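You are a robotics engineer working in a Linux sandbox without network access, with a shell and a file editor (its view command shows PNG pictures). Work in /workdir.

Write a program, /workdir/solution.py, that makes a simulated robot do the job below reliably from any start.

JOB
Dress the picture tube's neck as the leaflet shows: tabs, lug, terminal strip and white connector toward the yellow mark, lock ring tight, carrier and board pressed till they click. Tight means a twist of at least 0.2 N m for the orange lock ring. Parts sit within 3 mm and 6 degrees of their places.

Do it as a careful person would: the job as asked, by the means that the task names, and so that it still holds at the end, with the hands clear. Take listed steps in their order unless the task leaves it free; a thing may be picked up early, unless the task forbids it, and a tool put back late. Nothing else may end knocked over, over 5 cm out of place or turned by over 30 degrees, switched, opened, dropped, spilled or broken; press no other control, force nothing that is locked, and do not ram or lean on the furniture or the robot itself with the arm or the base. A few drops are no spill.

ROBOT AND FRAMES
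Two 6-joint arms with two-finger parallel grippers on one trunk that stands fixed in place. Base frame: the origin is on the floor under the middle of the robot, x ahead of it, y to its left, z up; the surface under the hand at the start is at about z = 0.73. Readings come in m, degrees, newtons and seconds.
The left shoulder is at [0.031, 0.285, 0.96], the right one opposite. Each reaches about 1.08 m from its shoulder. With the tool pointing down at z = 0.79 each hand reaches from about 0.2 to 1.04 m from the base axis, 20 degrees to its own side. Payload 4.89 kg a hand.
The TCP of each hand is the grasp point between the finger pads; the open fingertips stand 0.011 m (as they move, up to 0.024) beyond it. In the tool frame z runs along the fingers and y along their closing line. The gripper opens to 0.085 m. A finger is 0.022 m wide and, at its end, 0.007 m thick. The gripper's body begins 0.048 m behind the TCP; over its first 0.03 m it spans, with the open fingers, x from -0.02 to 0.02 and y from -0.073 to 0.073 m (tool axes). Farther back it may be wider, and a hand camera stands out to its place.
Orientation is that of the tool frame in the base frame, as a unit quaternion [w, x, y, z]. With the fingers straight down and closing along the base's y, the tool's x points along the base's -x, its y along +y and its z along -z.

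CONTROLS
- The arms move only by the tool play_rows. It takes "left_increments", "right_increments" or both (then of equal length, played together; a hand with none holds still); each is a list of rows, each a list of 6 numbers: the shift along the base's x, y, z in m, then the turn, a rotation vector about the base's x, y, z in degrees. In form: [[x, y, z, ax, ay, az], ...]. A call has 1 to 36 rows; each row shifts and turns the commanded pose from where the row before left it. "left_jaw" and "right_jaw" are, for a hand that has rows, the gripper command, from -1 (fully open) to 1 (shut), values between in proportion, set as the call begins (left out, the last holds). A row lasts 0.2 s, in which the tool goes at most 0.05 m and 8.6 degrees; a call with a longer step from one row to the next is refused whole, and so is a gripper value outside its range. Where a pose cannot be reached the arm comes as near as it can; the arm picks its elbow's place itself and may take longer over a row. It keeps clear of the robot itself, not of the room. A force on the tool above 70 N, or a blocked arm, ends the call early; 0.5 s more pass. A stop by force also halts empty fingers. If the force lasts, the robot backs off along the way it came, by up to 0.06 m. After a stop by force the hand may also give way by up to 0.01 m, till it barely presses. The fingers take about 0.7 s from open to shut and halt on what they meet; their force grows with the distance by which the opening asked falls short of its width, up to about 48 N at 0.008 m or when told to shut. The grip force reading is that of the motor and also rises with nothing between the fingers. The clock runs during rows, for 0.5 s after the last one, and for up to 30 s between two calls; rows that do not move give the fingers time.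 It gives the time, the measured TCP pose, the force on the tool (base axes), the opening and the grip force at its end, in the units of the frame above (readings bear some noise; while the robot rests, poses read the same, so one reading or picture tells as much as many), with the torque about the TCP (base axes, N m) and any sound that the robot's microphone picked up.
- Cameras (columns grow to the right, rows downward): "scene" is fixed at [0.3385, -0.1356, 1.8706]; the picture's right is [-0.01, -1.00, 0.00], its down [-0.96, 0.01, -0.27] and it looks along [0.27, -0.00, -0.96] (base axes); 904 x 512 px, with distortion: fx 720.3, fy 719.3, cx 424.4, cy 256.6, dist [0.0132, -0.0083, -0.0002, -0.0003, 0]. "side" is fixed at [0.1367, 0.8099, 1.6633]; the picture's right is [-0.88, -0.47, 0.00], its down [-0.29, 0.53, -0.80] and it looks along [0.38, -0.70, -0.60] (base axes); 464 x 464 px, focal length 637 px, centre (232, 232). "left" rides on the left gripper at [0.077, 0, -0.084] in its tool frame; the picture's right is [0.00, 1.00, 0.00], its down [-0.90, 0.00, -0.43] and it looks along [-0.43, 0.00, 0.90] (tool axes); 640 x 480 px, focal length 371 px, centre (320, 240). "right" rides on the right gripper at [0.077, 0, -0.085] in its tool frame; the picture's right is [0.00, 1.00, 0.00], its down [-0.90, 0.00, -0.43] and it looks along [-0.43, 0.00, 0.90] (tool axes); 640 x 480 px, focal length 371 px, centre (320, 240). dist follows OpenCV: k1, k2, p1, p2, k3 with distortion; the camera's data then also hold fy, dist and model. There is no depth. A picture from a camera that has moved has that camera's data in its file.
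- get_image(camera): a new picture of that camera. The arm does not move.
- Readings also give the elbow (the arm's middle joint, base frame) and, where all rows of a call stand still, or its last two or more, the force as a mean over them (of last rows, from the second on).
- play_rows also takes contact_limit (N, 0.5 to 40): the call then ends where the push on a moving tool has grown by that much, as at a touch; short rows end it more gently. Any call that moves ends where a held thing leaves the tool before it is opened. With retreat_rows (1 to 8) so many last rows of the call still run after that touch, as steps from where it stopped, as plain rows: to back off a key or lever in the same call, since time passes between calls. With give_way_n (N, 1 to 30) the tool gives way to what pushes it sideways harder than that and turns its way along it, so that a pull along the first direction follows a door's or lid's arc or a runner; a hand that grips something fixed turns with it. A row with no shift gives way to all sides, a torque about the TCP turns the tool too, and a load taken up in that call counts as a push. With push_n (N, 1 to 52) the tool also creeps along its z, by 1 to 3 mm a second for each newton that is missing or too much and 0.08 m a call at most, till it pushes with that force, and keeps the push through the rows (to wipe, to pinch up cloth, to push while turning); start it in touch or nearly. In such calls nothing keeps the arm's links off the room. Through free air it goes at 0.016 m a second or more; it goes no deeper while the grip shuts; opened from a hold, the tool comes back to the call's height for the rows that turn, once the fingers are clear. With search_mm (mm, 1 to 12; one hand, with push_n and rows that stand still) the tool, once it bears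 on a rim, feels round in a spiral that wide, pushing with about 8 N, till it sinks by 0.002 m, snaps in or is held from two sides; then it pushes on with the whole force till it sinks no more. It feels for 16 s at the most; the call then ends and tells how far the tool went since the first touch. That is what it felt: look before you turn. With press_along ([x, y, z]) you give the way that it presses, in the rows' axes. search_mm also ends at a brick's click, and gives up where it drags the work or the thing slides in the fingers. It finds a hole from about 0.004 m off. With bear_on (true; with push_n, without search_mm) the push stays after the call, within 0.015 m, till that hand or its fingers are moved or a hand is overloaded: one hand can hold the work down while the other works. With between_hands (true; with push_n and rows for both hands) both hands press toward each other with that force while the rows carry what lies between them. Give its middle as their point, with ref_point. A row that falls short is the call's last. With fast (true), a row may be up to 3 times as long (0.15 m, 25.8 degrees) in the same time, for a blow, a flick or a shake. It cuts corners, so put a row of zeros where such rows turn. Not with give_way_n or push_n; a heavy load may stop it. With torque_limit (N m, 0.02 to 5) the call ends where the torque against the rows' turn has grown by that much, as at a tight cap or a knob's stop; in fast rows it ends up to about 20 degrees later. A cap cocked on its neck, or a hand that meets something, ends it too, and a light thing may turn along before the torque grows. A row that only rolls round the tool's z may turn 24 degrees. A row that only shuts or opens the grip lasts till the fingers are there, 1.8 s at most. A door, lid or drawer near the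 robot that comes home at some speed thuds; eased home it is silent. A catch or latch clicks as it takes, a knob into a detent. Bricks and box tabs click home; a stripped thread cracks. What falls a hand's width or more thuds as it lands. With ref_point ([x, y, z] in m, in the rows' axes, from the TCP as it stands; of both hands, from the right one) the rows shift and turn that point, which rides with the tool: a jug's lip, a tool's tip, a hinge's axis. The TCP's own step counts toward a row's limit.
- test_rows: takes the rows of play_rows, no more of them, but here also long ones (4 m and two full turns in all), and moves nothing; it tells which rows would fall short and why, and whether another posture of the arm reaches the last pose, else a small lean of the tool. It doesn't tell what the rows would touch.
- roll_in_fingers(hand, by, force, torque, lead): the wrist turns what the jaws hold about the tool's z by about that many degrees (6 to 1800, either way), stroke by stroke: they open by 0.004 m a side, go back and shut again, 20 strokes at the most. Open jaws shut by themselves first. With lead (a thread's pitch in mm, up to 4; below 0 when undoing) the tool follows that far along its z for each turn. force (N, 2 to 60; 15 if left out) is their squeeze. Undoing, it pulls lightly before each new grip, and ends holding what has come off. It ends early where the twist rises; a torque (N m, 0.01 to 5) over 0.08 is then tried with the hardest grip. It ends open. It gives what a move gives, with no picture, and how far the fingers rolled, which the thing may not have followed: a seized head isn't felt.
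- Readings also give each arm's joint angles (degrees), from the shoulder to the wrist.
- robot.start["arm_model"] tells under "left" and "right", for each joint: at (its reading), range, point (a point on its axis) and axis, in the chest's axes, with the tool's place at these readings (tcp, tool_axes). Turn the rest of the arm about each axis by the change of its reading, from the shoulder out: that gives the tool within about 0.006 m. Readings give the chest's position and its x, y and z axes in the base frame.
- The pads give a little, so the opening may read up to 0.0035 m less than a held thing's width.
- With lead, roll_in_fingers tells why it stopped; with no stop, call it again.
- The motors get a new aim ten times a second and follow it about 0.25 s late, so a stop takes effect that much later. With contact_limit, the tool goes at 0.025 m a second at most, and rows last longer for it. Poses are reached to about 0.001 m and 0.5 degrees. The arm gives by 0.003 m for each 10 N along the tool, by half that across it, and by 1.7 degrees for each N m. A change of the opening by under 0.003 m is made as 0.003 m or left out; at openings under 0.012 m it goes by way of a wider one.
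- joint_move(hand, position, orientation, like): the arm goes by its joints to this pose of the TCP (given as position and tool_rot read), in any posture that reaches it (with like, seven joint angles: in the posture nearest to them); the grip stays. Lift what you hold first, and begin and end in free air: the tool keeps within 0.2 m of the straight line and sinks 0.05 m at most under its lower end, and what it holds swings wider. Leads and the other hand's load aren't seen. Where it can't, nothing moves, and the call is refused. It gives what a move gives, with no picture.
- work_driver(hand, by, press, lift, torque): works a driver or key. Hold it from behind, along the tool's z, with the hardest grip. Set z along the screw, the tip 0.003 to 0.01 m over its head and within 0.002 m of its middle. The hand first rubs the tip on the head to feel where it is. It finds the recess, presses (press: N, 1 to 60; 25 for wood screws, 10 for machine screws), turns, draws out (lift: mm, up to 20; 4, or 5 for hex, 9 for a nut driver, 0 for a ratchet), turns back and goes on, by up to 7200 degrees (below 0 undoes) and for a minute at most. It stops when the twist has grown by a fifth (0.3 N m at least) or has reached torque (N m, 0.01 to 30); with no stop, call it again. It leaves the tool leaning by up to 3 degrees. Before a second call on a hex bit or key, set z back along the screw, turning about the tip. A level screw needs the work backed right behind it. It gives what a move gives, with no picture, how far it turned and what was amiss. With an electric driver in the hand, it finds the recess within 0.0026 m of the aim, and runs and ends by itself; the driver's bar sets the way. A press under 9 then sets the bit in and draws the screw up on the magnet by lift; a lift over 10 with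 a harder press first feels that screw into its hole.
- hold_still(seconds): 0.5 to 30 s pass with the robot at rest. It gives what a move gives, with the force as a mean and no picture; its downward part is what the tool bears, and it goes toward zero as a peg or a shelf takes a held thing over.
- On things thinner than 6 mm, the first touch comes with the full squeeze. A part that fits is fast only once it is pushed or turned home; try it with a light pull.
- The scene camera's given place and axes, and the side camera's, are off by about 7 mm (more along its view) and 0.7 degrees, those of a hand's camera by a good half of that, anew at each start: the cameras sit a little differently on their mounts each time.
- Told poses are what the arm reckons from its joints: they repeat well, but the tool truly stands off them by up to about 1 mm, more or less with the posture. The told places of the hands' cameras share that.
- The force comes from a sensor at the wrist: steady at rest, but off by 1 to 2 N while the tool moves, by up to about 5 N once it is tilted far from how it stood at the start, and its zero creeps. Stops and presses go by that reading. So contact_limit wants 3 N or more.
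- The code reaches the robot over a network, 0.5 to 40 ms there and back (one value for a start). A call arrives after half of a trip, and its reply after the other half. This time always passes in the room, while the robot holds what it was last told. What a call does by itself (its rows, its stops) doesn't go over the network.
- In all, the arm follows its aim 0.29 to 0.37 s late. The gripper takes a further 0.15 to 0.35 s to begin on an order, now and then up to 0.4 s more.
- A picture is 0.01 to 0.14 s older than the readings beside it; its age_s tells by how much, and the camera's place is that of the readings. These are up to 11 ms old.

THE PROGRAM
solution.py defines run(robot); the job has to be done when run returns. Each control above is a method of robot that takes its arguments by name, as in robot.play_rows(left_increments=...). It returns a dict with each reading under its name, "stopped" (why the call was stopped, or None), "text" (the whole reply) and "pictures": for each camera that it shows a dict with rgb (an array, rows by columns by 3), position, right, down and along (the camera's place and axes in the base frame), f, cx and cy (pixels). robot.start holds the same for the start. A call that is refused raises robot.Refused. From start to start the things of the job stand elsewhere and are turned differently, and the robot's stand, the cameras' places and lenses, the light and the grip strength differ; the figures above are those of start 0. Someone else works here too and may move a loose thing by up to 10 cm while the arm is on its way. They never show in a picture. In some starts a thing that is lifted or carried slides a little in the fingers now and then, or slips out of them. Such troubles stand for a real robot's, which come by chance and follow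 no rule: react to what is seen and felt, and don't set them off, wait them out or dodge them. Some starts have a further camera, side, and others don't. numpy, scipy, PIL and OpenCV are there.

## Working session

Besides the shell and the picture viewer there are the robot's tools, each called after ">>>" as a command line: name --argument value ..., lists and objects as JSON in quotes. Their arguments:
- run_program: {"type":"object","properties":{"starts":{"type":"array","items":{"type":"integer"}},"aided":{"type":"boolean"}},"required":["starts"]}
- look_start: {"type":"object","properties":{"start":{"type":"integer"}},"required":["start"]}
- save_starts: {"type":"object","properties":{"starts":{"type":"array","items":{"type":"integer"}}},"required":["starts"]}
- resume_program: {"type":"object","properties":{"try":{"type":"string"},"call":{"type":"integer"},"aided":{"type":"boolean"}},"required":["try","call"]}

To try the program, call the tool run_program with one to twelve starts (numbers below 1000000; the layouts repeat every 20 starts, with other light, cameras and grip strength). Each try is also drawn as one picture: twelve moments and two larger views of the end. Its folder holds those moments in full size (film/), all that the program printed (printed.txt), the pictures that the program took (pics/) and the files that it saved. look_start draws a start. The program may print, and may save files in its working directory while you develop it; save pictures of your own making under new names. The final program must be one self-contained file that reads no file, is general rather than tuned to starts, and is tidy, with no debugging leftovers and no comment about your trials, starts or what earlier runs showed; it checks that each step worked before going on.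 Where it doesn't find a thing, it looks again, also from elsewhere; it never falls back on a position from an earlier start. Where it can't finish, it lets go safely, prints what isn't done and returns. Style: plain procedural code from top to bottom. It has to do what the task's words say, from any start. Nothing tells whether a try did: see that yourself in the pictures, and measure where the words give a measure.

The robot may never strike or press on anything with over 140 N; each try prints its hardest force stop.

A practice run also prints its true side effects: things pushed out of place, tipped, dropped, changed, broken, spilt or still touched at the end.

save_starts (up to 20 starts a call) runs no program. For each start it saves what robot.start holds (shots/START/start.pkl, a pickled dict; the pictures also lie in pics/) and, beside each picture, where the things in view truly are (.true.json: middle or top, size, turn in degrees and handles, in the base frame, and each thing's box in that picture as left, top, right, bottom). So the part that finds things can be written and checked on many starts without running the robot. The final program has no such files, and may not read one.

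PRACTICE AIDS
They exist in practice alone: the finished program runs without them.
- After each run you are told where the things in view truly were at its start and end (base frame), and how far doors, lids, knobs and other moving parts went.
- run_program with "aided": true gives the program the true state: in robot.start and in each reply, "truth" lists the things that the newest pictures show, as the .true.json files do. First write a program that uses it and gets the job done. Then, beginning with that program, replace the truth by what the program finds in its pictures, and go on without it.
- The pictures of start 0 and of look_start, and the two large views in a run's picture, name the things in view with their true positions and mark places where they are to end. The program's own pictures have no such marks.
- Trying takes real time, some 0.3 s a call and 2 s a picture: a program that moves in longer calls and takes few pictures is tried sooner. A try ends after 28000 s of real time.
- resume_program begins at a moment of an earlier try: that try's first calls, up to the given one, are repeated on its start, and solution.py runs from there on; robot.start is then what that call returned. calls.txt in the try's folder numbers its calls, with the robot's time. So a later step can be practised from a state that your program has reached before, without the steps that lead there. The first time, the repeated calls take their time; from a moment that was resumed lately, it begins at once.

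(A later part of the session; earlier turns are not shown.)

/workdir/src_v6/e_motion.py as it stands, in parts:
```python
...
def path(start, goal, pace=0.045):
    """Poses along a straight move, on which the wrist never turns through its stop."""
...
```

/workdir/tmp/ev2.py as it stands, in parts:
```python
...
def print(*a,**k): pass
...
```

>>> run_program --starts '[1001,2303,3405,4507,5610,6711,7813,8914]'

```text
start 1001: the program ran to its end; ended at 798 s after 581 calls; force stops 0; side effects: none; picture: runs/072_start1001/film.png
truly, at the start (base frame, m): black degaussing coil middle [0.735, -0.45, 0.747], turned -90.0 degrees; copper deflection yoke middle [0.71, -0.045, 0.752], turned -20.0 degrees; steel clamp band middle [0.546, -0.02, 0.756], turned -130.0 degrees; red magnet ring middle [0.627, -0.372, 0.754], turned -40.0 degrees; white spacer ring middle [0.549, 0.053, 0.754], turned -90.0 degrees; green magnet ring middle [0.625, -0.026, 0.754], turned -65.0 degrees; white spacer ring middle [0.631, -0.443, 0.754], turned -90.0 degrees; blue magnet ring middle [0.544, -0.363, 0.754], turned -125.0 degrees; black ring carrier middle [0.631, 0.053, 0.771], turned 90.0 degrees; orange lock ring middle [0.549, -0.443, 0.757], turned 90.0 degrees; green neck board middle [0.553, 0.117, 0.74], turned 82.0 degrees; folded teal t-shirt middle [0.483, 0.333, 0.759], turned -89.0 degrees; folded teal t-shirt middle [0.491, 0.336, 0.739], turned -91.0 degrees
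truly, at the end (base frame, m): black degaussing coil middle [0.631, -0.195, 0.777], turned -89.0 degrees; copper deflection yoke middle [0.63, -0.195, 0.833], turned -90.0 degrees; steel clamp band middle [0.627, -0.194, 0.849], turned -90.0 degrees; red magnet ring middle [0.623, -0.195, 0.862], turned -90.0 degrees; white spacer ring middle [0.63, -0.194, 0.877], turned -88.0 degrees; green magnet ring middle [0.624, -0.195, 0.872], turned -90.0 degrees; white spacer ring middle [0.63, -0.195, 0.867], turned -88.0 degrees; blue magnet ring middle [0.623, -0.195, 0.882], turned -90.0 degrees; black ring carrier middle [0.63, -0.195, 0.875], turned 97.0 degrees; orange lock ring middle [0.63, -0.195, 0.889], turned 83.0 degrees; green neck board middle [0.63, -0.195, 0.922], turned -89.0 degrees; folded teal t-shirt middle [0.483, 0.333, 0.759], turned -89.0 degrees; folded teal t-shirt middle [0.491, 0.336, 0.739], turned -91.0 degrees
Done.

start 2303: the program ran to its end; ended at 880 s after 592 calls; force stops 0; side effects: none; picture: runs/072_start2303/film.png
truly, at the start (base frame, m): black degaussing coil middle [0.825, -0.44, 0.742], turned 162.0 degrees; copper deflection yoke middle [0.76, 0.005, 0.752], turned -20.0 degrees; steel clamp band middle [0.596, 0.029, 0.756], turned -130.0 degrees; red magnet ring middle [0.677, -0.322, 0.754], turned -40.0 degrees; white spacer ring middle [0.599, 0.103, 0.754], turned -90.0 degrees; green magnet ring middle [0.675, 0.024, 0.754], turned -65.0 degrees; white spacer ring middle [0.681, -0.393, 0.754], turned -90.0 degrees; blue magnet ring middle [0.594, -0.313, 0.754], turned -125.0 degrees; black ring carrier middle [0.681, 0.103, 0.771], turned 90.0 degrees; orange lock ring middle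 [0.599, -0.393, 0.757], turned 90.0 degrees; green neck board middle [0.585, -0.031, 0.74], turned 146.0 degrees
truly, at the end (base frame, m): black degaussing coil middle [0.681, -0.146, 0.777], turned 89.0 degrees; copper deflection yoke middle [0.68, -0.145, 0.833], turned -90.0 degrees; steel clamp band middle [0.677, -0.145, 0.849], turned -91.0 degrees; red magnet ring middle [0.674, -0.145, 0.862], turned -92.0 degrees; white spacer ring middle [0.68, -0.145, 0.877], turned -89.0 degrees; green magnet ring middle [0.674, -0.145, 0.872], turned -92.0 degrees; white spacer ring middle [0.68, -0.146, 0.867], turned -98.0 degrees; blue magnet ring middle [0.674, -0.145, 0.882], turned -92.0 degrees; black ring carrier middle [0.68, -0.145, 0.875], turned 85.0 degrees; orange lock ring middle [0.68, -0.145, 0.889], turned 70.0 degrees; green neck board middle [0.68, -0.145, 0.922], turned -90.0 degrees; folded teal t-shirt middle [0.534, 0.383, 0.759], turned -89.0 degrees; folded teal t-shirt middle [0.541, 0.386, 0.739], turned -91.0 degrees
Done.

start 3405: the program ran to its end; ended at 865 s after 596 calls; force stops 0; side effects: none; picture: runs/072_start3405/film.png
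truly, at the start (base frame, m): black degaussing coil middle [0.859, -0.445, 0.741], turned 11.0 degrees; copper deflection yoke middle [0.76, 0.005, 0.752], turned -20.0 degrees; steel clamp band middle [0.596, 0.03, 0.756], turned -130.0 degrees; red magnet ring middle [0.677, -0.322, 0.754], turned -40.0 degrees; white spacer ring middle [0.599, 0.103, 0.754], turned -90.0 degrees; green magnet ring middle [0.675, 0.024, 0.754], turned -65.0 degrees; white spacer ring middle [0.681, -0.393, 0.754], turned -90.0 degrees; blue magnet ring middle [0.594, -0.313, 0.754], turned -125.0 degrees; black ring carrier middle [0.681, 0.103, 0.771], turned 90.0 degrees; orange lock ring middle [0.599, -0.393, 0.757], turned 90.0 degrees; green neck board middle [0.765, 0.1, 0.74], turned -70.0 degrees; folded teal t-shirt middle [0.533, 0.383, 0.759], turned -89.0 degrees
truly, at the end (base frame, m): black degaussing coil middle [0.68, -0.146, 0.777], turned 90.0 degrees; copper deflection yoke middle [0.68, -0.145, 0.833], turned -90.0 degrees; steel clamp band middle [0.676, -0.145, 0.849], turned -90.0 degrees; red magnet ring middle [0.673, -0.145, 0.862], turned -88.0 degrees; white spacer ring middle [0.68, -0.145, 0.877], turned -86.0 degrees; green magnet ring middle [0.673, -0.145, 0.872], turned -89.0 degrees; white spacer ring middle [0.681, -0.145, 0.867], turned -94.0 degrees; blue magnet ring middle [0.673, -0.145, 0.882], turned -90.0 degrees; black ring carrier middle [0.68, -0.145, 0.875], turned 90.0 degrees; orange lock ring middle [0.68, -0.145, 0.889], turned 73.0 degrees; green neck board middle [0.68, -0.145, 0.922], turned -90.0 degrees; folded teal t-shirt middle [0.533, 0.383, 0.759], turned -89.0 degrees; folded teal t-shirt middle [0.541, 0.386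, 0.739], turned -91.0 degrees
Done.

start 4507: the program ran to its end; ended at 865 s after 620 calls; force stops 0; side effects: none; picture: runs/072_start4507/film.png
truly, at the start (base frame, m): black degaussing coil middle [0.793, -0.589, 0.735], turned -156.0 degrees; copper deflection yoke middle [0.71, -0.095, 0.752], turned -20.0 degrees; steel clamp band middle [0.546, -0.071, 0.756], turned -130.0 degrees; red magnet ring middle [0.627, -0.422, 0.754], turned -40.0 degrees; white spacer ring middle [0.549, 0.003, 0.754], turned -90.0 degrees; green magnet ring middle [0.625, -0.076, 0.754], turned -65.0 degrees; white spacer ring middle [0.631, -0.493, 0.754], turned -90.0 degrees; blue magnet ring middle [0.544, -0.413, 0.754], turned -125.0 degrees; black ring carrier middle [0.631, 0.003, 0.771], turned 90.0 degrees; orange lock ring middle [0.549, -0.493, 0.757], turned 90.0 degrees; green neck board middle [0.783, 0.06, 0.74], turned -175.0 degrees
truly, at the end (base frame, m): black degaussing coil middle [0.63, -0.246, 0.777], turned 92.0 degrees; copper deflection yoke middle [0.63, -0.245, 0.833], turned -90.0 degrees; steel clamp band middle [0.627, -0.245, 0.849], turned -89.0 degrees; red magnet ring middle [0.624, -0.245, 0.862], turned -88.0 degrees; white spacer ring middle [0.63, -0.245, 0.877], turned -83.0 degrees; green magnet ring middle [0.623, -0.245, 0.872], turned -89.0 degrees; white spacer ring middle [0.63, -0.245, 0.867], turned -89.0 degrees; blue magnet ring middle [0.624, -0.245, 0.882], turned -89.0 degrees; black ring carrier middle [0.63, -0.245, 0.875], turned 91.0 degrees; orange lock ring middle [0.63, -0.245, 0.889], turned 68.0 degrees; green neck board middle [0.63, -0.245, 0.922], turned -90.0 degrees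; folded teal t-shirt middle [0.484, 0.283, 0.759], turned -89.0 degrees; folded teal t-shirt middle [0.491, 0.286, 0.739], turned -91.0 degrees
Done.

start 5610: the program ran to its end; ended at 878 s after 594 calls; force stops 0; side effects: none; picture: runs/072_start5610/film.png
truly, at the start (base frame, m): black degaussing coil middle [0.778, -0.589, 0.735], turned -13.0 degrees; copper deflection yoke middle [0.71, -0.095, 0.752], turned -20.0 degrees; steel clamp band middle [0.546, -0.071, 0.756], turned -130.0 degrees; red magnet ring middle [0.627, -0.422, 0.754], turned -40.0 degrees; white spacer ring middle [0.549, 0.003, 0.754], turned -90.0 degrees; green magnet ring middle [0.625, -0.076, 0.754], turned -65.0 degrees; white spacer ring middle [0.631, -0.493, 0.754], turned -90.0 degrees; blue magnet ring middle [0.544, -0.413, 0.754], turned -125.0 degrees; black ring carrier middle [0.631, 0.003, 0.771], turned 90.0 degrees; orange lock ring middle [0.549, -0.493, 0.757], turned 90.0 degrees; green neck board middle [0.685, 0.061, 0.74], turned -80.0 degrees
truly, at the end (base frame, m): black degaussing coil middle [0.63, -0.244, 0.777], turned -88.0 degrees; copper deflection yoke middle [0.63, -0.245, 0.833], turned -89.0 degrees; steel clamp band middle [0.626, -0.245, 0.849], turned -91.0 degrees; red magnet ring middle [0.624, -0.245, 0.862], turned -89.0 degrees; white spacer ring middle [0.63, -0.245, 0.877], turned -97.0 degrees; green magnet ring middle [0.623, -0.245, 0.872], turned -90.0 degrees; white spacer ring middle [0.63, -0.245, 0.867], turned -92.0 degrees; blue magnet ring middle [0.624, -0.245, 0.882], turned -89.0 degrees; black ring carrier middle [0.63, -0.245, 0.875], turned 94.0 degrees; orange lock ring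 middle [0.63, -0.245, 0.889], turned 80.0 degrees; green neck board middle [0.63, -0.245, 0.922], turned -90.0 degrees; folded teal t-shirt middle [0.484, 0.283, 0.759], turned -89.0 degrees; folded teal t-shirt middle [0.491, 0.286, 0.739], turned -91.0 degrees
Done.

start 6711: the program ran to its end; ended at 962 s after 662 calls; force stops 0; side effects: none; picture: runs/072_start6711/film.png
truly, at the start (base frame, m): black degaussing coil middle [0.805, -0.499, 0.741], turned 1.0 degrees; copper deflection yoke middle [0.5, -0.128, 0.752], turned -75.0 degrees; steel clamp band middle [0.546, -0.021, 0.756], turned -130.0 degrees; red magnet ring middle [0.627, -0.372, 0.754], turned -40.0 degrees; white spacer ring middle [0.549, 0.053, 0.754], turned -90.0 degrees; green magnet ring middle [0.625, -0.026, 0.754], turned -65.0 degrees; white spacer ring middle [0.631, -0.443, 0.754], turned -90.0 degrees; blue magnet ring middle [0.544, -0.363, 0.754], turned -125.0 degrees; black ring carrier middle [0.631, 0.053, 0.771], turned 90.0 degrees; orange lock ring middle [0.549, -0.443, 0.757], turned 90.0 degrees; green neck board middle [0.751, 0.09, 0.74], turned 122.0 degrees
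truly, at the end (base frame, m): black degaussing coil middle [0.63, -0.194, 0.777], turned 92.0 degrees; copper deflection yoke middle [0.63, -0.195, 0.833], turned -89.0 degrees; steel clamp band middle [0.627, -0.195, 0.849], turned -90.0 degrees; red magnet ring middle [0.623, -0.195, 0.862], turned -88.0 degrees; white spacer ring middle [0.63, -0.195, 0.877], turned -82.0 degrees; green magnet ring middle [0.623, -0.195, 0.872], turned -89.0 degrees; white spacer ring middle [0.63, -0.195, 0.867], turned -98.0 degrees; blue magnet ring middle [0.624, -0.195, 0.882], turned -89.0 degrees; black ring carrier middle [0.63, -0.195, 0.875], turned 90.0 degrees; orange lock ring middle [0.63, -0.195, 0.889], turned 82.0 degrees; green neck board middle [0.63, -0.195, 0.922], turned -90.0 degrees; folded teal t-shirt middle [0.484, 0.333, 0.759], turned -89.0 degrees; folded teal t-shirt middle [0.491, 0.336, 0.739], turned -91.0 degrees
Done.

start 7813: the program ran to its end; ended at 855 s after 611 calls; force stops 0; side effects: none; picture: runs/072_start7813/film.png
truly, at the start (base frame, m): black degaussing coil middle [0.837, -0.431, 0.742], turned 119.0 degrees; copper deflection yoke middle [0.76, 0.005, 0.752], turned -20.0 degrees; steel clamp band middle [0.596, 0.03, 0.756], turned -130.0 degrees; red magnet ring middle [0.677, -0.322, 0.754], turned -40.0 degrees; white spacer ring middle [0.599, 0.103, 0.754], turned -90.0 degrees; green magnet ring middle [0.675, 0.024, 0.754], turned -65.0 degrees; white spacer ring middle [0.681, -0.393, 0.754], turned -90.0 degrees; blue magnet ring middle [0.594, -0.313, 0.754], turned -125.0 degrees; black ring carrier middle [0.681, 0.103, 0.771], turned 90.0 degrees; orange lock ring middle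 [0.599, -0.393, 0.757], turned 90.0 degrees; green neck board middle [0.748, 0.085, 0.74], turned -149.0 degrees; folded teal t-shirt middle [0.533, 0.383, 0.759], turned -89.0 degrees; folded teal t-shirt middle [0.541, 0.386, 0.739], turned -91.0 degrees
truly, at the end (base frame, m): black degaussing coil middle [0.68, -0.145, 0.777], turned 92.0 degrees; copper deflection yoke middle [0.68, -0.145, 0.833], turned -90.0 degrees; steel clamp band middle [0.676, -0.145, 0.849], turned -91.0 degrees; red magnet ring middle [0.674, -0.145, 0.862], turned -88.0 degrees; white spacer ring middle [0.68, -0.145, 0.877], turned -97.0 degrees; green magnet ring middle [0.674, -0.145, 0.872], turned -89.0 degrees; white spacer ring middle [0.68, -0.145, 0.867], turned -92.0 degrees; blue magnet ring middle [0.674, -0.144, 0.882], turned -90.0 degrees; black ring carrier middle [0.68, -0.145, 0.875], turned 96.0 degrees; orange lock ring middle [0.68, -0.145, 0.889], turned 85.0 degrees; green neck board middle [0.68, -0.145, 0.922], turned -90.0 degrees; folded teal t-shirt middle [0.533, 0.383, 0.759], turned -89.0 degrees; folded teal t-shirt middle [0.541, 0.386, 0.739], turned -91.0 degrees
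Done.

start 8914: the program ran to its end; ended at 893 s after 637 calls; force stops 0; side effects: none; picture: runs/072_start8914/film.png
truly, at the start (base frame, m): black degaussing coil middle [0.85, -0.467, 0.741], turned -160.0 degrees; copper deflection yoke middle [0.76, 0.005, 0.752], turned -20.0 degrees; steel clamp band middle [0.596, 0.03, 0.756], turned -130.0 degrees; red magnet ring middle [0.677, -0.322, 0.754], turned -40.0 degrees; white spacer ring middle [0.599, 0.103, 0.754], turned -90.0 degrees; green magnet ring middle [0.675, 0.024, 0.754], turned -65.0 degrees; white spacer ring middle [0.681, -0.393, 0.754], turned -90.0 degrees; blue magnet ring middle [0.594, -0.313, 0.754], turned -125.0 degrees; black ring carrier middle [0.681, 0.103, 0.771], turned 90.0 degrees; orange lock ring middle [0.599, -0.393, 0.757], turned 90.0 degrees; green neck board middle [0.593, 0.166, 0.74], turned -168.0 degrees
truly, at the end (base frame, m): black degaussing coil middle [0.68, -0.144, 0.777], turned -89.0 degrees; copper deflection yoke middle [0.68, -0.145, 0.833], turned -89.0 degrees; steel clamp band middle [0.676, -0.145, 0.849], turned -91.0 degrees; red magnet ring middle [0.673, -0.145, 0.862], turned -89.0 degrees; white spacer ring middle [0.68, -0.145, 0.877], turned -104.0 degrees; green magnet ring middle [0.673, -0.144, 0.872], turned -89.0 degrees; white spacer ring middle [0.68, -0.145, 0.867], turned -98.0 degrees; blue magnet ring middle [0.674, -0.144, 0.882], turned -90.0 degrees; black ring carrier middle [0.68, -0.145, 0.875], turned 94.0 degrees; orange lock ring middle [0.68, -0.145, 0.889], turned 71.0 degrees; green neck board middle [0.68, -0.145, 0.922], turned -90.0 degrees; folded teal t-shirt middle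 [0.533, 0.383, 0.759], turned -89.0 degrees; folded teal t-shirt middle [0.541, 0.386, 0.739], turned -91.0 degrees
Done.
```

>>> run_program --starts '[10015,11116,12217,13318,14419,15500]'

```text
start 10015: the program ran to its end; ended at 837 s after 760 calls; force stops 0; side effects: none; picture: runs/073_start10015/film.png
truly, at the start (base frame, m): black degaussing coil middle [0.837, -0.432, 0.742], turned 147.0 degrees; copper deflection yoke middle [0.564, -0.066, 0.752], turned -7.0 degrees; steel clamp band middle [0.596, 0.029, 0.756], turned -130.0 degrees; red magnet ring middle [0.677, -0.322, 0.754], turned -40.0 degrees; white spacer ring middle [0.599, 0.103, 0.754], turned -90.0 degrees; green magnet ring middle [0.675, 0.024, 0.754], turned -65.0 degrees; white spacer ring middle [0.681, -0.393, 0.754], turned -90.0 degrees; blue magnet ring middle [0.594, -0.313, 0.754], turned -125.0 degrees; black ring carrier middle [0.681, 0.103, 0.771], turned 90.0 degrees; orange lock ring middle [0.599, -0.393, 0.757], turned 90.0 degrees; green neck board middle [0.767, 0.163, 0.74], turned 153.0 degrees; picture tube leaflet middle [0.865, -0.11, 0.863], turned -90.0 degrees
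truly, at the end (base frame, m): black degaussing coil middle [0.68, -0.146, 0.777], turned 88.0 degrees; copper deflection yoke middle [0.68, -0.145, 0.833], turned -87.0 degrees; steel clamp band middle [0.677, -0.145, 0.849], turned -89.0 degrees; red magnet ring middle [0.674, -0.145, 0.862], turned -90.0 degrees; white spacer ring middle [0.68, -0.145, 0.877], turned -94.0 degrees; green magnet ring middle [0.674, -0.145, 0.872], turned -91.0 degrees; white spacer ring middle [0.68, -0.145, 0.867], turned -93.0 degrees; blue magnet ring middle [0.673, -0.145, 0.882], turned -91.0 degrees; black ring carrier middle [0.68, -0.145, 0.875], turned 93.0 degrees; orange lock ring middle [0.68, -0.145, 0.889], turned 86.0 degrees; green neck board middle [0.68, -0.145, 0.922], turned -90.0 degrees; folded teal t-shirt middle [0.534, 0.383, 0.759], turned -89.0 degrees; folded teal t-shirt middle [0.541, 0.386, 0.739], turned -91.0 degrees
Done.

start 11116: the program ran to its end; ended at 906 s after 688 calls; force stops 0; side effects: none; picture: runs/073_start11116/film.png
truly, at the start (base frame, m): black degaussing coil middle [0.84, -0.456, 0.741], turned 24.0 degrees; copper deflection yoke middle [0.76, 0.005, 0.752], turned -20.0 degrees; steel clamp band middle [0.596, 0.029, 0.756], turned -130.0 degrees; red magnet ring middle [0.677, -0.322, 0.754], turned -40.0 degrees; white spacer ring middle [0.599, 0.103, 0.754], turned -90.0 degrees; green magnet ring middle [0.675, 0.024, 0.754], turned -65.0 degrees; white spacer ring middle [0.681, -0.393, 0.754], turned -90.0 degrees; blue magnet ring middle [0.594, -0.313, 0.754], turned -125.0 degrees; black ring carrier middle [0.681, 0.103, 0.771], turned 90.0 degrees; orange lock ring middle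 [0.599, -0.393, 0.757], turned 90.0 degrees; green neck board middle [0.795, 0.168, 0.74], turned 52.0 degrees; folded teal t-shirt middle [0.534, 0.383, 0.759], turned -89.0 degrees
truly, at the end (base frame, m): black degaussing coil middle [0.68, -0.146, 0.777], turned -92.0 degrees; copper deflection yoke middle [0.68, -0.145, 0.833], turned -90.0 degrees; steel clamp band middle [0.677, -0.145, 0.849], turned -91.0 degrees; red magnet ring middle [0.673, -0.145, 0.862], turned -89.0 degrees; white spacer ring middle [0.68, -0.145, 0.877], turned -93.0 degrees; green magnet ring middle [0.673, -0.145, 0.872], turned -90.0 degrees; white spacer ring middle [0.68, -0.145, 0.867], turned -96.0 degrees; blue magnet ring middle [0.673, -0.145, 0.882], turned -90.0 degrees; black ring carrier middle [0.68, -0.145, 0.875], turned 101.0 degrees; orange lock ring middle [0.68, -0.145, 0.889], turned 80.0 degrees; green neck board middle [0.68, -0.145, 0.922], turned -90.0 degrees; folded teal t-shirt middle [0.534, 0.383, 0.759], turned -89.0 degrees; folded teal t-shirt middle [0.541, 0.386, 0.739], turned -91.0 degrees
Done.

start 12217: the program ran to its end; ended at 890 s after 652 calls; force stops 0; side effects: none; picture: runs/073_start12217/film.png
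truly, at the start (base frame, m): black degaussing coil middle [0.785, -0.4, 0.747], turned -90.0 degrees; copper deflection yoke middle [0.76, 0.005, 0.752], turned -20.0 degrees; steel clamp band middle [0.596, 0.029, 0.756], turned -130.0 degrees; red magnet ring middle [0.677, -0.322, 0.754], turned -40.0 degrees; white spacer ring middle [0.599, 0.103, 0.754], turned -90.0 degrees; green magnet ring middle [0.675, 0.024, 0.754], turned -65.0 degrees; white spacer ring middle [0.681, -0.393, 0.754], turned -90.0 degrees; blue magnet ring middle [0.594, -0.313, 0.754], turned -125.0 degrees; black ring carrier middle [0.681, 0.103, 0.771], turned 90.0 degrees; orange lock ring middle [0.599, -0.393, 0.757], turned 90.0 degrees; green neck board middle [0.808, 0.161, 0.74], turned -128.0 degrees
truly, at the end (base frame, m): black degaussing coil middle [0.681, -0.145, 0.777], turned -89.0 degrees; copper deflection yoke middle [0.68, -0.145, 0.833], turned -90.0 degrees; steel clamp band middle [0.677, -0.145, 0.849], turned -90.0 degrees; red magnet ring middle [0.673, -0.145, 0.862], turned -91.0 degrees; white spacer ring middle [0.68, -0.145, 0.877], turned -72.0 degrees; green magnet ring middle [0.673, -0.145, 0.872], turned -90.0 degrees; white spacer ring middle [0.68, -0.145, 0.867], turned -83.0 degrees; blue magnet ring middle [0.673, -0.145, 0.882], turned -88.0 degrees; black ring carrier middle [0.68, -0.145, 0.875], turned 88.0 degrees; orange lock ring middle [0.68, -0.145, 0.889], turned 79.0 degrees; green neck board middle [0.68, -0.145, 0.922], turned -90.0 degrees; folded teal t-shirt middle [0.534, 0.383, 0.759], turned -89.0 degrees; folded teal t-shirt middle [0.541, 0.386, 0.739], turned -91.0 degrees
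Done.

start 13318: the program ran to its end; ended at 835 s after 567 calls; force stops 0; side effects: none; picture: runs/073_start13318/film.png
truly, at the start (base frame, m): black degaussing coil middle [0.824, -0.441, 0.742], turned -50.0 degrees; copper deflection yoke middle [0.76, 0.005, 0.752], turned -20.0 degrees; steel clamp band middle [0.596, 0.03, 0.756], turned -130.0 degrees; red magnet ring middle [0.677, -0.322, 0.754], turned -40.0 degrees; white spacer ring middle [0.599, 0.103, 0.754], turned -90.0 degrees; green magnet ring middle [0.675, 0.024, 0.754], turned -65.0 degrees; white spacer ring middle [0.681, -0.393, 0.754], turned -90.0 degrees; blue magnet ring middle [0.594, -0.313, 0.754], turned -125.0 degrees; black ring carrier middle [0.681, 0.103, 0.771], turned 90.0 degrees; orange lock ring middle [0.599, -0.393, 0.757], turned 90.0 degrees; green neck board middle [0.649, 0.161, 0.74], turned -177.0 degrees
truly, at the end (base frame, m): black degaussing coil middle [0.681, -0.146, 0.777], turned -91.0 degrees; copper deflection yoke middle [0.68, -0.145, 0.833], turned -91.0 degrees; steel clamp band middle [0.677, -0.145, 0.849], turned -89.0 degrees; red magnet ring middle [0.674, -0.145, 0.862], turned -91.0 degrees; white spacer ring middle [0.68, -0.145, 0.877], turned -96.0 degrees; green magnet ring middle [0.674, -0.144, 0.872], turned -91.0 degrees; white spacer ring middle [0.68, -0.145, 0.867], turned -91.0 degrees; blue magnet ring middle [0.673, -0.145, 0.882], turned -91.0 degrees; black ring carrier middle [0.68, -0.145, 0.875], turned 89.0 degrees; orange lock ring middle [0.68, -0.145, 0.889], turned 82.0 degrees; green neck board middle [0.68, -0.145, 0.922], turned -90.0 degrees; folded teal t-shirt middle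 [0.533, 0.383, 0.759], turned -89.0 degrees; folded teal t-shirt middle [0.541, 0.386, 0.739], turned -91.0 degrees
Done.

start 14419: the program ran to its end; ended at 854 s after 581 calls; force stops 0; side effects: none; picture: runs/073_start14419/film.png
truly, at the start (base frame, m): black degaussing coil middle [0.768, -0.481, 0.742], turned 136.0 degrees; copper deflection yoke middle [0.71, 0.005, 0.752], turned -20.0 degrees; steel clamp band middle [0.546, 0.03, 0.756], turned -130.0 degrees; red magnet ring middle [0.627, -0.322, 0.754], turned -40.0 degrees; white spacer ring middle [0.549, 0.103, 0.754], turned -90.0 degrees; green magnet ring middle [0.625, 0.024, 0.754], turned -65.0 degrees; white spacer ring middle [0.632, -0.392, 0.754], turned -91.0 degrees; blue magnet ring middle [0.544, -0.313, 0.754], turned -125.0 degrees; black ring carrier middle [0.631, 0.103, 0.771], turned 90.0 degrees; orange lock ring middle [0.549, -0.393, 0.757], turned 90.0 degrees; green neck board middle [0.549, 0.168, 0.74], turned 162.0 degrees
truly, at the end (base frame, m): black degaussing coil middle [0.631, -0.145, 0.777], turned 91.0 degrees; copper deflection yoke middle [0.63, -0.145, 0.833], turned -89.0 degrees; steel clamp band middle [0.627, -0.145, 0.849], turned -90.0 degrees; red magnet ring middle [0.624, -0.144, 0.862], turned -89.0 degrees; white spacer ring middle [0.63, -0.145, 0.877], turned -89.0 degrees; green magnet ring middle [0.624, -0.145, 0.872], turned -90.0 degrees; white spacer ring middle [0.63, -0.144, 0.867], turned -89.0 degrees; blue magnet ring middle [0.623, -0.144, 0.882], turned -92.0 degrees; black ring carrier middle [0.63, -0.145, 0.875], turned 89.0 degrees; orange lock ring middle [0.63, -0.145, 0.889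], turned 87.0 degrees; green neck board middle [0.63, -0.145, 0.922], turned -90.0 degrees; folded teal t-shirt middle [0.483, 0.383, 0.759], turned -89.0 degrees; folded teal t-shirt middle [0.491, 0.386, 0.739], turned -91.0 degrees
Done.

start 15500: the program ran to its end; ended at 844 s after 597 calls; force stops 0; side effects: none; picture: runs/073_start15500/film.png
truly, at the start (base frame, m): black degaussing coil middle [0.83, -0.429, 0.741], turned -110.0 degrees; copper deflection yoke middle [0.76, 0.005, 0.752], turned -20.0 degrees; steel clamp band middle [0.596, 0.029, 0.756], turned -130.0 degrees; red magnet ring middle [0.677, -0.322, 0.754], turned -40.0 degrees; white spacer ring middle [0.599, 0.103, 0.754], turned -90.0 degrees; green magnet ring middle [0.675, 0.024, 0.754], turned -65.0 degrees; white spacer ring middle [0.681, -0.393, 0.754], turned -90.0 degrees; blue magnet ring middle [0.594, -0.313, 0.754], turned -125.0 degrees; black ring carrier middle [0.681, 0.103, 0.771], turned 90.0 degrees; orange lock ring middle [0.599, -0.393, 0.757], turned 90.0 degrees; green neck board middle [0.565, 0.157, 0.74], turned -90.0 degrees; folded teal t-shirt middle [0.534, 0.383, 0.759], turned -89.0 degrees
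truly, at the end (base frame, m): black degaussing coil middle [0.681, -0.145, 0.777], turned -90.0 degrees; copper deflection yoke middle [0.68, -0.145, 0.833], turned -91.0 degrees; steel clamp band middle [0.676, -0.144, 0.849], turned -90.0 degrees; red magnet ring middle [0.674, -0.145, 0.862], turned -88.0 degrees; white spacer ring middle [0.68, -0.144, 0.877], turned -84.0 degrees; green magnet ring middle [0.673, -0.145, 0.872], turned -89.0 degrees; white spacer ring middle [0.68, -0.145, 0.867], turned -96.0 degrees; blue magnet ring middle [0.674, -0.145, 0.882], turned -90.0 degrees; black ring carrier middle [0.68, -0.145, 0.875], turned 96.0 degrees; orange lock ring middle [0.68, -0.145, 0.889], turned 77.0 degrees; green neck board middle [0.68, -0.145, 0.922], turned -90.0 degrees; folded teal t-shirt middle [0.534, 0.383, 0.759], turned -89.0 degrees; folded teal t-shirt middle [0.541, 0.386, 0.739], turned -91.0 degrees
Done.
```

>>> run_program --starts '[16602,17704,18806,19908,21009,22112]'

```text
start 16602: the program ran to its end; ended at 859 s after 619 calls; force stops 0; side effects: none; picture: runs/074_start16602/film.png
truly, at the start (base frame, m): black degaussing coil middle [0.845, -0.478, 0.741], turned -60.0 degrees; copper deflection yoke middle [0.76, 0.005, 0.752], turned -20.0 degrees; steel clamp band middle [0.596, 0.029, 0.756], turned -130.0 degrees; red magnet ring middle [0.677, -0.322, 0.754], turned -40.0 degrees; white spacer ring middle [0.599, 0.103, 0.754], turned -90.0 degrees; green magnet ring middle [0.674, 0.024, 0.754], turned -69.0 degrees; white spacer ring middle [0.681, -0.393, 0.754], turned -90.0 degrees; blue magnet ring middle [0.594, -0.313, 0.754], turned -125.0 degrees; black ring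 carrier middle [0.681, 0.103, 0.771], turned 90.0 degrees; orange lock ring middle [0.599, -0.393, 0.757], turned 90.0 degrees; green neck board middle [0.648, 0.169, 0.74], turned 86.0 degrees; folded teal t-shirt middle [0.534, 0.383, 0.759], turned -89.0 degrees; folded teal t-shirt middle [0.541, 0.386, 0.739], turned -91.0 degrees
truly, at the end (base frame, m): black degaussing coil middle [0.681, -0.146, 0.777], turned 89.0 degrees; copper deflection yoke middle [0.68, -0.145, 0.833], turned -90.0 degrees; steel clamp band middle [0.677, -0.145, 0.849], turned -89.0 degrees; red magnet ring middle [0.674, -0.144, 0.862], turned -91.0 degrees; white spacer ring middle [0.68, -0.145, 0.877], turned -100.0 degrees; green magnet ring middle [0.674, -0.145, 0.872], turned -90.0 degrees; white spacer ring middle [0.68, -0.145, 0.867], turned -91.0 degrees; blue magnet ring middle [0.674, -0.145, 0.882], turned -91.0 degrees; black ring carrier middle [0.68, -0.145, 0.875], turned 95.0 degrees; orange lock ring middle [0.68, -0.145, 0.889], turned 85.0 degrees; green neck board middle [0.68, -0.145, 0.922], turned -90.0 degrees; folded teal t-shirt middle [0.534, 0.383, 0.759], turned -89.0 degrees; folded teal t-shirt middle [0.541, 0.386, 0.739], turned -91.0 degrees
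Done.

start 17704: the program ran to its end; ended at 858 s after 576 calls; force stops 0; side effects: none; picture: runs/074_start17704/film.png
truly, at the start (base frame, m): black degaussing coil middle [0.797, -0.478, 0.741], turned -72.0 degrees; copper deflection yoke middle [0.71, 0.005, 0.752], turned -20.0 degrees; steel clamp band middle [0.546, 0.029, 0.756], turned -130.0 degrees; red magnet ring middle [0.627, -0.322, 0.754], turned -40.0 degrees; white spacer ring middle [0.549, 0.103, 0.754], turned -90.0 degrees; green magnet ring middle [0.625, 0.024, 0.754], turned -65.0 degrees; white spacer ring middle [0.631, -0.393, 0.754], turned -90.0 degrees; blue magnet ring middle [0.544, -0.313, 0.754], turned -125.0 degrees; black ring carrier middle [0.631, 0.103, 0.771], turned 90.0 degrees; orange lock ring middle [0.549, -0.393, 0.757], turned 90.0 degrees; green neck board middle [0.737, 0.166, 0.74], turned 33.0 degrees
truly, at the end (base frame, m): black degaussing coil middle [0.631, -0.145, 0.777], turned -91.0 degrees; copper deflection yoke middle [0.63, -0.145, 0.833], turned -89.0 degrees; steel clamp band middle [0.627, -0.145, 0.849], turned -88.0 degrees; red magnet ring middle [0.624, -0.145, 0.862], turned -90.0 degrees; white spacer ring middle [0.63, -0.145, 0.877], turned -96.0 degrees; green magnet ring middle [0.624, -0.145, 0.872], turned -90.0 degrees; white spacer ring middle [0.63, -0.145, 0.867], turned -96.0 degrees; blue magnet ring middle [0.623, -0.145, 0.882], turned -90.0 degrees; black ring carrier middle [0.63, -0.145, 0.875], turned 95.0 degrees; orange lock ring middle [0.63, -0.145, 0.889], turned 90.0 degrees; green neck board middle [0.63, -0.145, 0.922], turned -90.0 degrees; folded teal t-shirt middle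 [0.484, 0.383, 0.759], turned -89.0 degrees; folded teal t-shirt middle [0.491, 0.386, 0.739], turned -91.0 degrees
Done.

start 18806: the program ran to its end; ended at 786 s after 543 calls; force stops 0; side effects: none; picture: runs/074_start18806/film.png
truly, at the start (base frame, m): black degaussing coil middle [0.839, -0.399, 0.741], turned -91.0 degrees; copper deflection yoke middle [0.76, 0.005, 0.752], turned -20.0 degrees; steel clamp band middle [0.596, 0.029, 0.756], turned -130.0 degrees; red magnet ring middle [0.677, -0.322, 0.754], turned -40.0 degrees; white spacer ring middle [0.599, 0.103, 0.754], turned -90.0 degrees; green magnet ring middle [0.675, 0.024, 0.754], turned -65.0 degrees; white spacer ring middle [0.681, -0.393, 0.754], turned -90.0 degrees; blue magnet ring middle [0.594, -0.313, 0.754], turned -125.0 degrees; black ring carrier middle [0.681, 0.103, 0.771], turned 90.0 degrees; orange lock ring middle [0.599, -0.393, 0.757], turned 90.0 degrees; green neck board middle [0.738, 0.164, 0.74], turned -91.0 degrees
truly, at the end (base frame, m): black degaussing coil middle [0.68, -0.145, 0.777], turned -89.0 degrees; copper deflection yoke middle [0.68, -0.145, 0.833], turned -90.0 degrees; steel clamp band middle [0.676, -0.145, 0.849], turned -91.0 degrees; red magnet ring middle [0.674, -0.145, 0.862], turned -89.0 degrees; white spacer ring middle [0.68, -0.145, 0.877], turned -99.0 degrees; green magnet ring middle [0.673, -0.144, 0.872], turned -90.0 degrees; white spacer ring middle [0.68, -0.145, 0.867], turned -97.0 degrees; blue magnet ring middle [0.674, -0.145, 0.882], turned -90.0 degrees; black ring carrier middle [0.68, -0.145, 0.875], turned 89.0 degrees; orange lock ring middle [0.68, -0.145, 0.889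], turned 84.0 degrees; green neck board middle [0.68, -0.145, 0.922], turned -90.0 degrees; folded teal t-shirt middle [0.534, 0.383, 0.759], turned -89.0 degrees; folded teal t-shirt middle [0.541, 0.386, 0.739], turned -91.0 degrees
Done.

start 19908: the program ran to its end; ended at 783 s after 547 calls; force stops 0; side effects: none; picture: runs/074_start19908/film.png
truly, at the start (base frame, m): black degaussing coil middle [0.807, -0.448, 0.741], turned 7.0 degrees; copper deflection yoke middle [0.505, -0.213, 0.752], turned -7.0 degrees; steel clamp band middle [0.546, -0.02, 0.756], turned -130.0 degrees; red magnet ring middle [0.627, -0.373, 0.754], turned -41.0 degrees; white spacer ring middle [0.549, 0.053, 0.754], turned -90.0 degrees; green magnet ring middle [0.625, -0.026, 0.754], turned -65.0 degrees; white spacer ring middle [0.631, -0.443, 0.754], turned -90.0 degrees; blue magnet ring middle [0.544, -0.363, 0.754], turned -125.0 degrees; black ring carrier middle [0.631, 0.053, 0.771], turned 90.0 degrees; orange lock ring middle [0.549, -0.443, 0.757], turned 90.0 degrees; green neck board middle [0.727, 0.111, 0.74], turned -37.0 degrees; folded teal t-shirt middle [0.483, 0.333, 0.759], turned -89.0 degrees
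truly, at the end (base frame, m): black degaussing coil middle [0.631, -0.195, 0.777], turned 89.0 degrees; copper deflection yoke middle [0.63, -0.195, 0.833], turned -91.0 degrees; steel clamp band middle [0.627, -0.195, 0.849], turned -91.0 degrees; red magnet ring middle [0.624, -0.194, 0.862], turned -90.0 degrees; white spacer ring middle [0.63, -0.195, 0.877], turned -97.0 degrees; green magnet ring middle [0.624, -0.194, 0.872], turned -90.0 degrees; white spacer ring middle [0.63, -0.195, 0.867], turned -82.0 degrees; blue magnet ring middle [0.623, -0.195, 0.882], turned -90.0 degrees; black ring carrier middle [0.63, -0.195, 0.875], turned 86.0 degrees; orange lock ring middle [0.63, -0.195, 0.889], turned 72.0 degrees; green neck board middle [0.63, -0.195, 0.922], turned -90.0 degrees; folded teal t-shirt middle [0.483, 0.333, 0.759], turned -89.0 degrees; folded teal t-shirt middle [0.491, 0.336, 0.739], turned -91.0 degrees
Done.

start 21009: the program ran to its end; ended at 861 s after 599 calls; force stops 0; side effects: none; picture: runs/074_start21009/film.png
truly, at the start (base frame, m): black degaussing coil middle [0.854, -0.43, 0.742], turned -153.0 degrees; copper deflection yoke middle [0.76, 0.005, 0.752], turned -20.0 degrees; steel clamp band middle [0.596, 0.03, 0.756], turned -130.0 degrees; red magnet ring middle [0.677, -0.322, 0.754], turned -40.0 degrees; white spacer ring middle [0.599, 0.103, 0.754], turned -90.0 degrees; green magnet ring middle [0.675, 0.024, 0.754], turned -65.0 degrees; white spacer ring middle [0.681, -0.393, 0.754], turned -90.0 degrees; blue magnet ring middle [0.594, -0.313, 0.754], turned -125.0 degrees; black ring carrier middle [0.681, 0.103, 0.771], turned 90.0 degrees; orange lock ring middle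 [0.599, -0.393, 0.757], turned 90.0 degrees; green neck board middle [0.565, -0.045, 0.74], turned -69.0 degrees; folded teal t-shirt middle [0.533, 0.383, 0.759], turned -89.0 degrees; folded teal t-shirt middle [0.541, 0.386, 0.739], turned -91.0 degrees
truly, at the end (base frame, m): black degaussing coil middle [0.679, -0.144, 0.777], turned 91.0 degrees; copper deflection yoke middle [0.68, -0.145, 0.833], turned -90.0 degrees; steel clamp band middle [0.676, -0.145, 0.849], turned -91.0 degrees; red magnet ring middle [0.674, -0.144, 0.862], turned -91.0 degrees; white spacer ring middle [0.68, -0.145, 0.877], turned -84.0 degrees; green magnet ring middle [0.673, -0.145, 0.872], turned -90.0 degrees; white spacer ring middle [0.68, -0.144, 0.867], turned -99.0 degrees; blue magnet ring middle [0.674, -0.145, 0.882], turned -91.0 degrees; black ring carrier middle [0.68, -0.145, 0.875], turned 80.0 degrees; orange lock ring middle [0.68, -0.145, 0.889], turned 85.0 degrees; green neck board middle [0.68, -0.145, 0.922], turned -90.0 degrees; folded teal t-shirt middle [0.533, 0.383, 0.759], turned -89.0 degrees; folded teal t-shirt middle [0.541, 0.386, 0.739], turned -91.0 degrees
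Done.

start 22112: the program ran to its end; ended at 939 s after 651 calls; force stops 0; side effects: none; picture: runs/074_start22112/film.png
truly, at the start (base frame, m): black degaussing coil middle [0.854, -0.414, 0.742], turned 136.0 degrees; copper deflection yoke middle [0.76, 0.005, 0.752], turned -20.0 degrees; steel clamp band middle [0.596, 0.029, 0.756], turned -130.0 degrees; red magnet ring middle [0.677, -0.322, 0.754], turned -40.0 degrees; white spacer ring middle [0.599, 0.103, 0.754], turned -90.0 degrees; green magnet ring middle [0.675, 0.024, 0.754], turned -65.0 degrees; white spacer ring middle [0.681, -0.393, 0.754], turned -90.0 degrees; blue magnet ring middle [0.594, -0.313, 0.754], turned -125.0 degrees; black ring carrier middle [0.681, 0.103, 0.771], turned 90.0 degrees; orange lock ring middle [0.599, -0.393, 0.757], turned 90.0 degrees; green neck board middle [0.878, 0.164, 0.74], turned 62.0 degrees
truly, at the end (base frame, m): black degaussing coil middle [0.679, -0.145, 0.777], turned -89.0 degrees; copper deflection yoke middle [0.68, -0.145, 0.833], turned -89.0 degrees; steel clamp band middle [0.676, -0.145, 0.849], turned -91.0 degrees; red magnet ring middle [0.673, -0.145, 0.862], turned -90.0 degrees; white spacer ring middle [0.68, -0.145, 0.877], turned -92.0 degrees; green magnet ring middle [0.674, -0.145, 0.872], turned -89.0 degrees; white spacer ring middle [0.68, -0.145, 0.867], turned -89.0 degrees; blue magnet ring middle [0.673, -0.145, 0.882], turned -89.0 degrees; black ring carrier middle [0.68, -0.145, 0.875], turned 91.0 degrees; orange lock ring middle [0.68, -0.145, 0.889], turned 66.0 degrees; green neck board middle [0.68, -0.145, 0.922], turned -91.0 degrees; folded teal t-shirt middle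 [0.534, 0.383, 0.759], turned -89.0 degrees; folded teal t-shirt middle [0.541, 0.386, 0.739], turned -91.0 degrees
Done.
```

```bash
cd /workdir; md5sum solution.py final_v2.py runs/07[234]_*/solution.py | awk '{print $1}' | sort | uniq -c; python - <<'E'
import glob,re,json,os
for d in sorted(glob.glob('runs/07[234]_*')):
    L=[l.split() for l in open(d+'/calls.txt')]
    s=''.join({'play_rows':'p','get_image':'g','test_rows':'t'}[l[3]] for l in L)
    pics=sorted(f for f in os.listdir(d+'/pics') if f.endswith('.png') and not f.startswith('000'))
    ev=[(m.start()+1,L[m.start()][1],s[:m.start()].count('g')) for m in re.finditer('(pg){6}',s) if m.start()>30]
    print(d[5:],len(pics),s.count('g'),'repeat searches (call, time, picture index):',ev)
E
```

```text
     22 987accfbb5d68787d9bb6adab7321203
072_start1001 83 83 repeat searches (call, time, picture index): [(486, '686.9', 69)]
072_start2303 85 85 repeat searches (call, time, picture index): [(513, '781.6', 74)]
072_start3405 83 83 repeat searches (call, time, picture index): [(515, '765.6', 71)]
072_start4507 86 86 repeat searches (call, time, picture index): [(532, '759.6', 74)]
072_start5610 91 91 repeat searches (call, time, picture index): [(502, '753.0', 73), (526, '795.7', 79)]
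072_start6711 101 101 repeat searches (call, time, picture index): [(485, '739.8', 69), (523, '781.0', 82), (548, '802.6', 88)]
072_start7813 81 81 repeat searches (call, time, picture index): [(514, '743.3', 70)]
072_start8914 87 87 repeat searches (call, time, picture index): [(543, '779.5', 75)]
073_start10015 82 82 repeat searches (call, time, picture index): [(451, '690.1', 69)]
073_start11116 91 91 repeat searches (call, time, picture index): [(505, '736.0', 71), (578, '759.9', 78)]
073_start12217 96 96 repeat searches (call, time, picture index): [(467, '706.6', 69), (530, '732.1', 77), (568, '787.3', 86)]
073_start13318 79 79 repeat searches (call, time, picture index): []
073_start14419 83 83 repeat searches (call, time, picture index): [(489, '738.7', 71)]
073_start15500 83 83 repeat searches (call, time, picture index): [(501, '727.1', 71)]
074_start16602 82 82 repeat searches (call, time, picture index): []
074_start17704 89 89 repeat searches (call, time, picture index): [(519, '789.8', 77)]
074_start18806 80 80 repeat searches (call, time, picture index): [(454, '676.4', 69)]
074_start19908 81 81 repeat searches (call, time, picture index): [(477, '709.0', 69)]
074_start21009 84 84 repeat searches (call, time, picture index): [(495, '741.3', 71)]
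074_start22112 92 92 repeat searches (call, time, picture index): [(492, '753.1', 71), (535, '779.2', 79)]
```

View /workdir/runs/074_start22112/film.png

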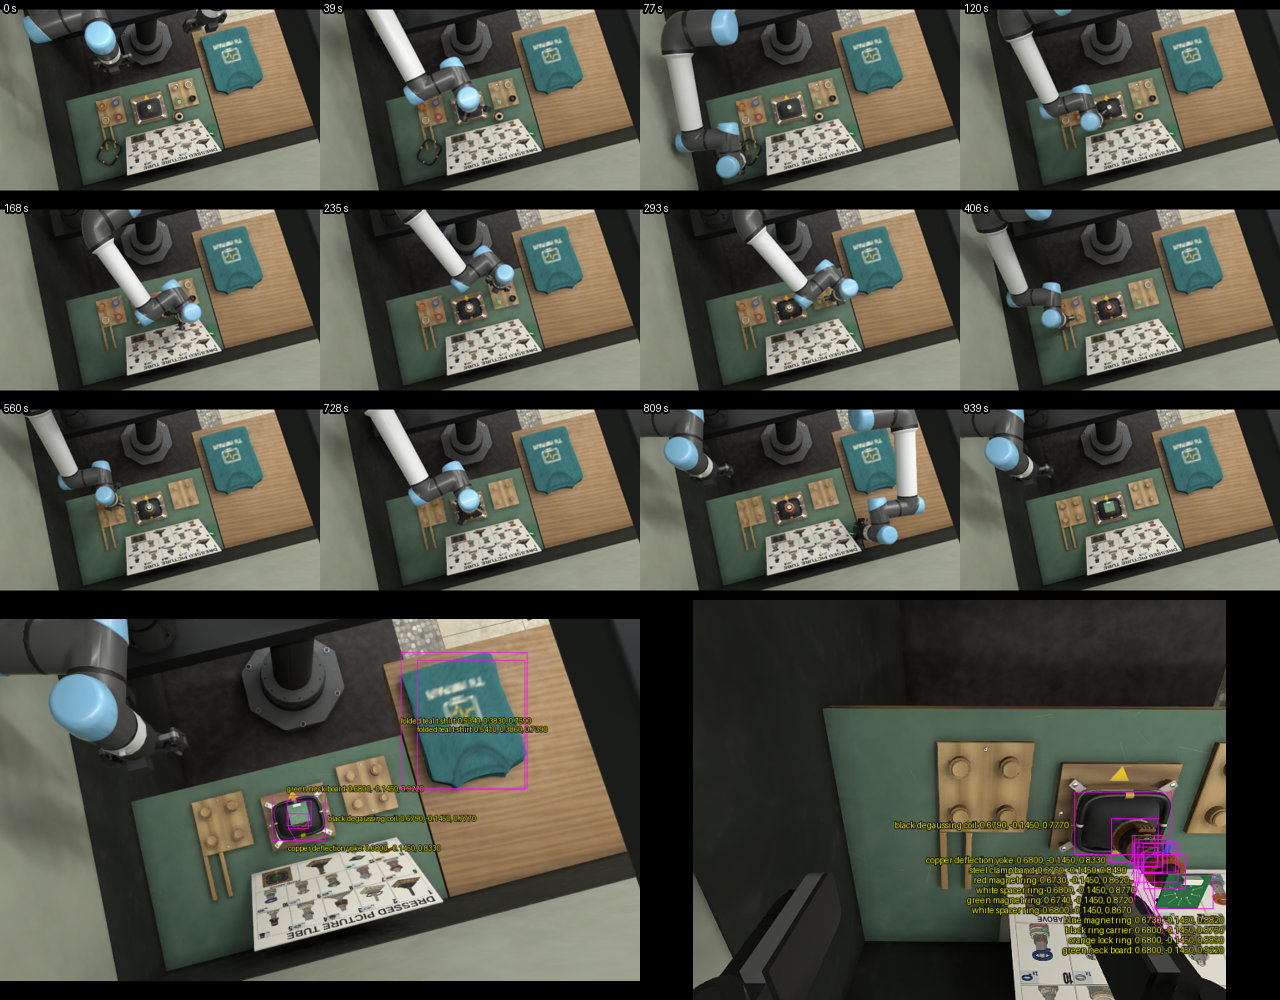

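```bash
cd /workdir && md5sum solution.py final_v2.py && wc solution.py && ls -d runs/07[2-4]* && for s in 5610 6711 12217; do d=$(ls -d runs/07[2-4]_start$s); echo "== $d"; cat $d/printed.txt | tail -20; ls $d; ls $d/pics | wc -l; done
```

```text
987accfbb5d68787d9bb6adab7321203  solution.py
987accfbb5d68787d9bb6adab7321203  final_v2.py
 1593 10167 78704 solution.py
runs/072_start1001
runs/072_start2303
runs/072_start3405
runs/072_start4507
runs/072_start5610
runs/072_start6711
runs/072_start7813
runs/072_start8914
runs/073_start10015
runs/073_start11116
runs/073_start12217
runs/073_start13318
runs/073_start14419
runs/073_start15500
runs/074_start16602
runs/074_start17704
runs/074_start18806
runs/074_start19908
runs/074_start21009
runs/074_start22112
== runs/072_start5610
Done.
calls.txt
film
film.png
pics
printed.txt
solution.py
190
== runs/072_start6711
Done.
calls.txt
film
film.png
pics
printed.txt
solution.py
210
== runs/073_start12217
Done.
calls.txt
film
film.png
pics
printed.txt
solution.py
200
```

```bash
cd /workdir && cat > /tmp/mont.py <<'EOF'
import glob,os,sys
from PIL import Image, ImageDraw
for s,lo,hi in ((5610,71,87),(6711,74,94),(12217,78,94)):
    d=glob.glob(f'runs/07[2-4]_start{s}')[0]
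    ps=[p for p in sorted(glob.glob(d+'/pics/*.png')) if not os.path.basename(p).startswith('000_')]
    sel=list(enumerate(ps))[lo:hi]
    W,H=400,300
    n=len(sel); cols=4; rows=(n+cols-1)//cols
    im=Image.new('RGB',(W*cols,H*rows))
    for k,(i,p) in enumerate(sel):
        t=Image.open(p).convert('RGB').resize((W,H))
        dr=ImageDraw.Draw(t); dr.rectangle((0,0,150,14),fill='black'); dr.text((2,2),f'{i} {os.path.basename(p)}',fill='yellow')
        im.paste(t,((k%cols)*W,(k//cols)*H))
    im.save(f'/tmp/m_{s}.png'); print(s,len(ps),im.size)
EOF
python3 /tmp/mont.py
```

```text
5610 91 (1600, 1200)
6711 101 (1600, 1500)
12217 96 (1600, 1200)
```

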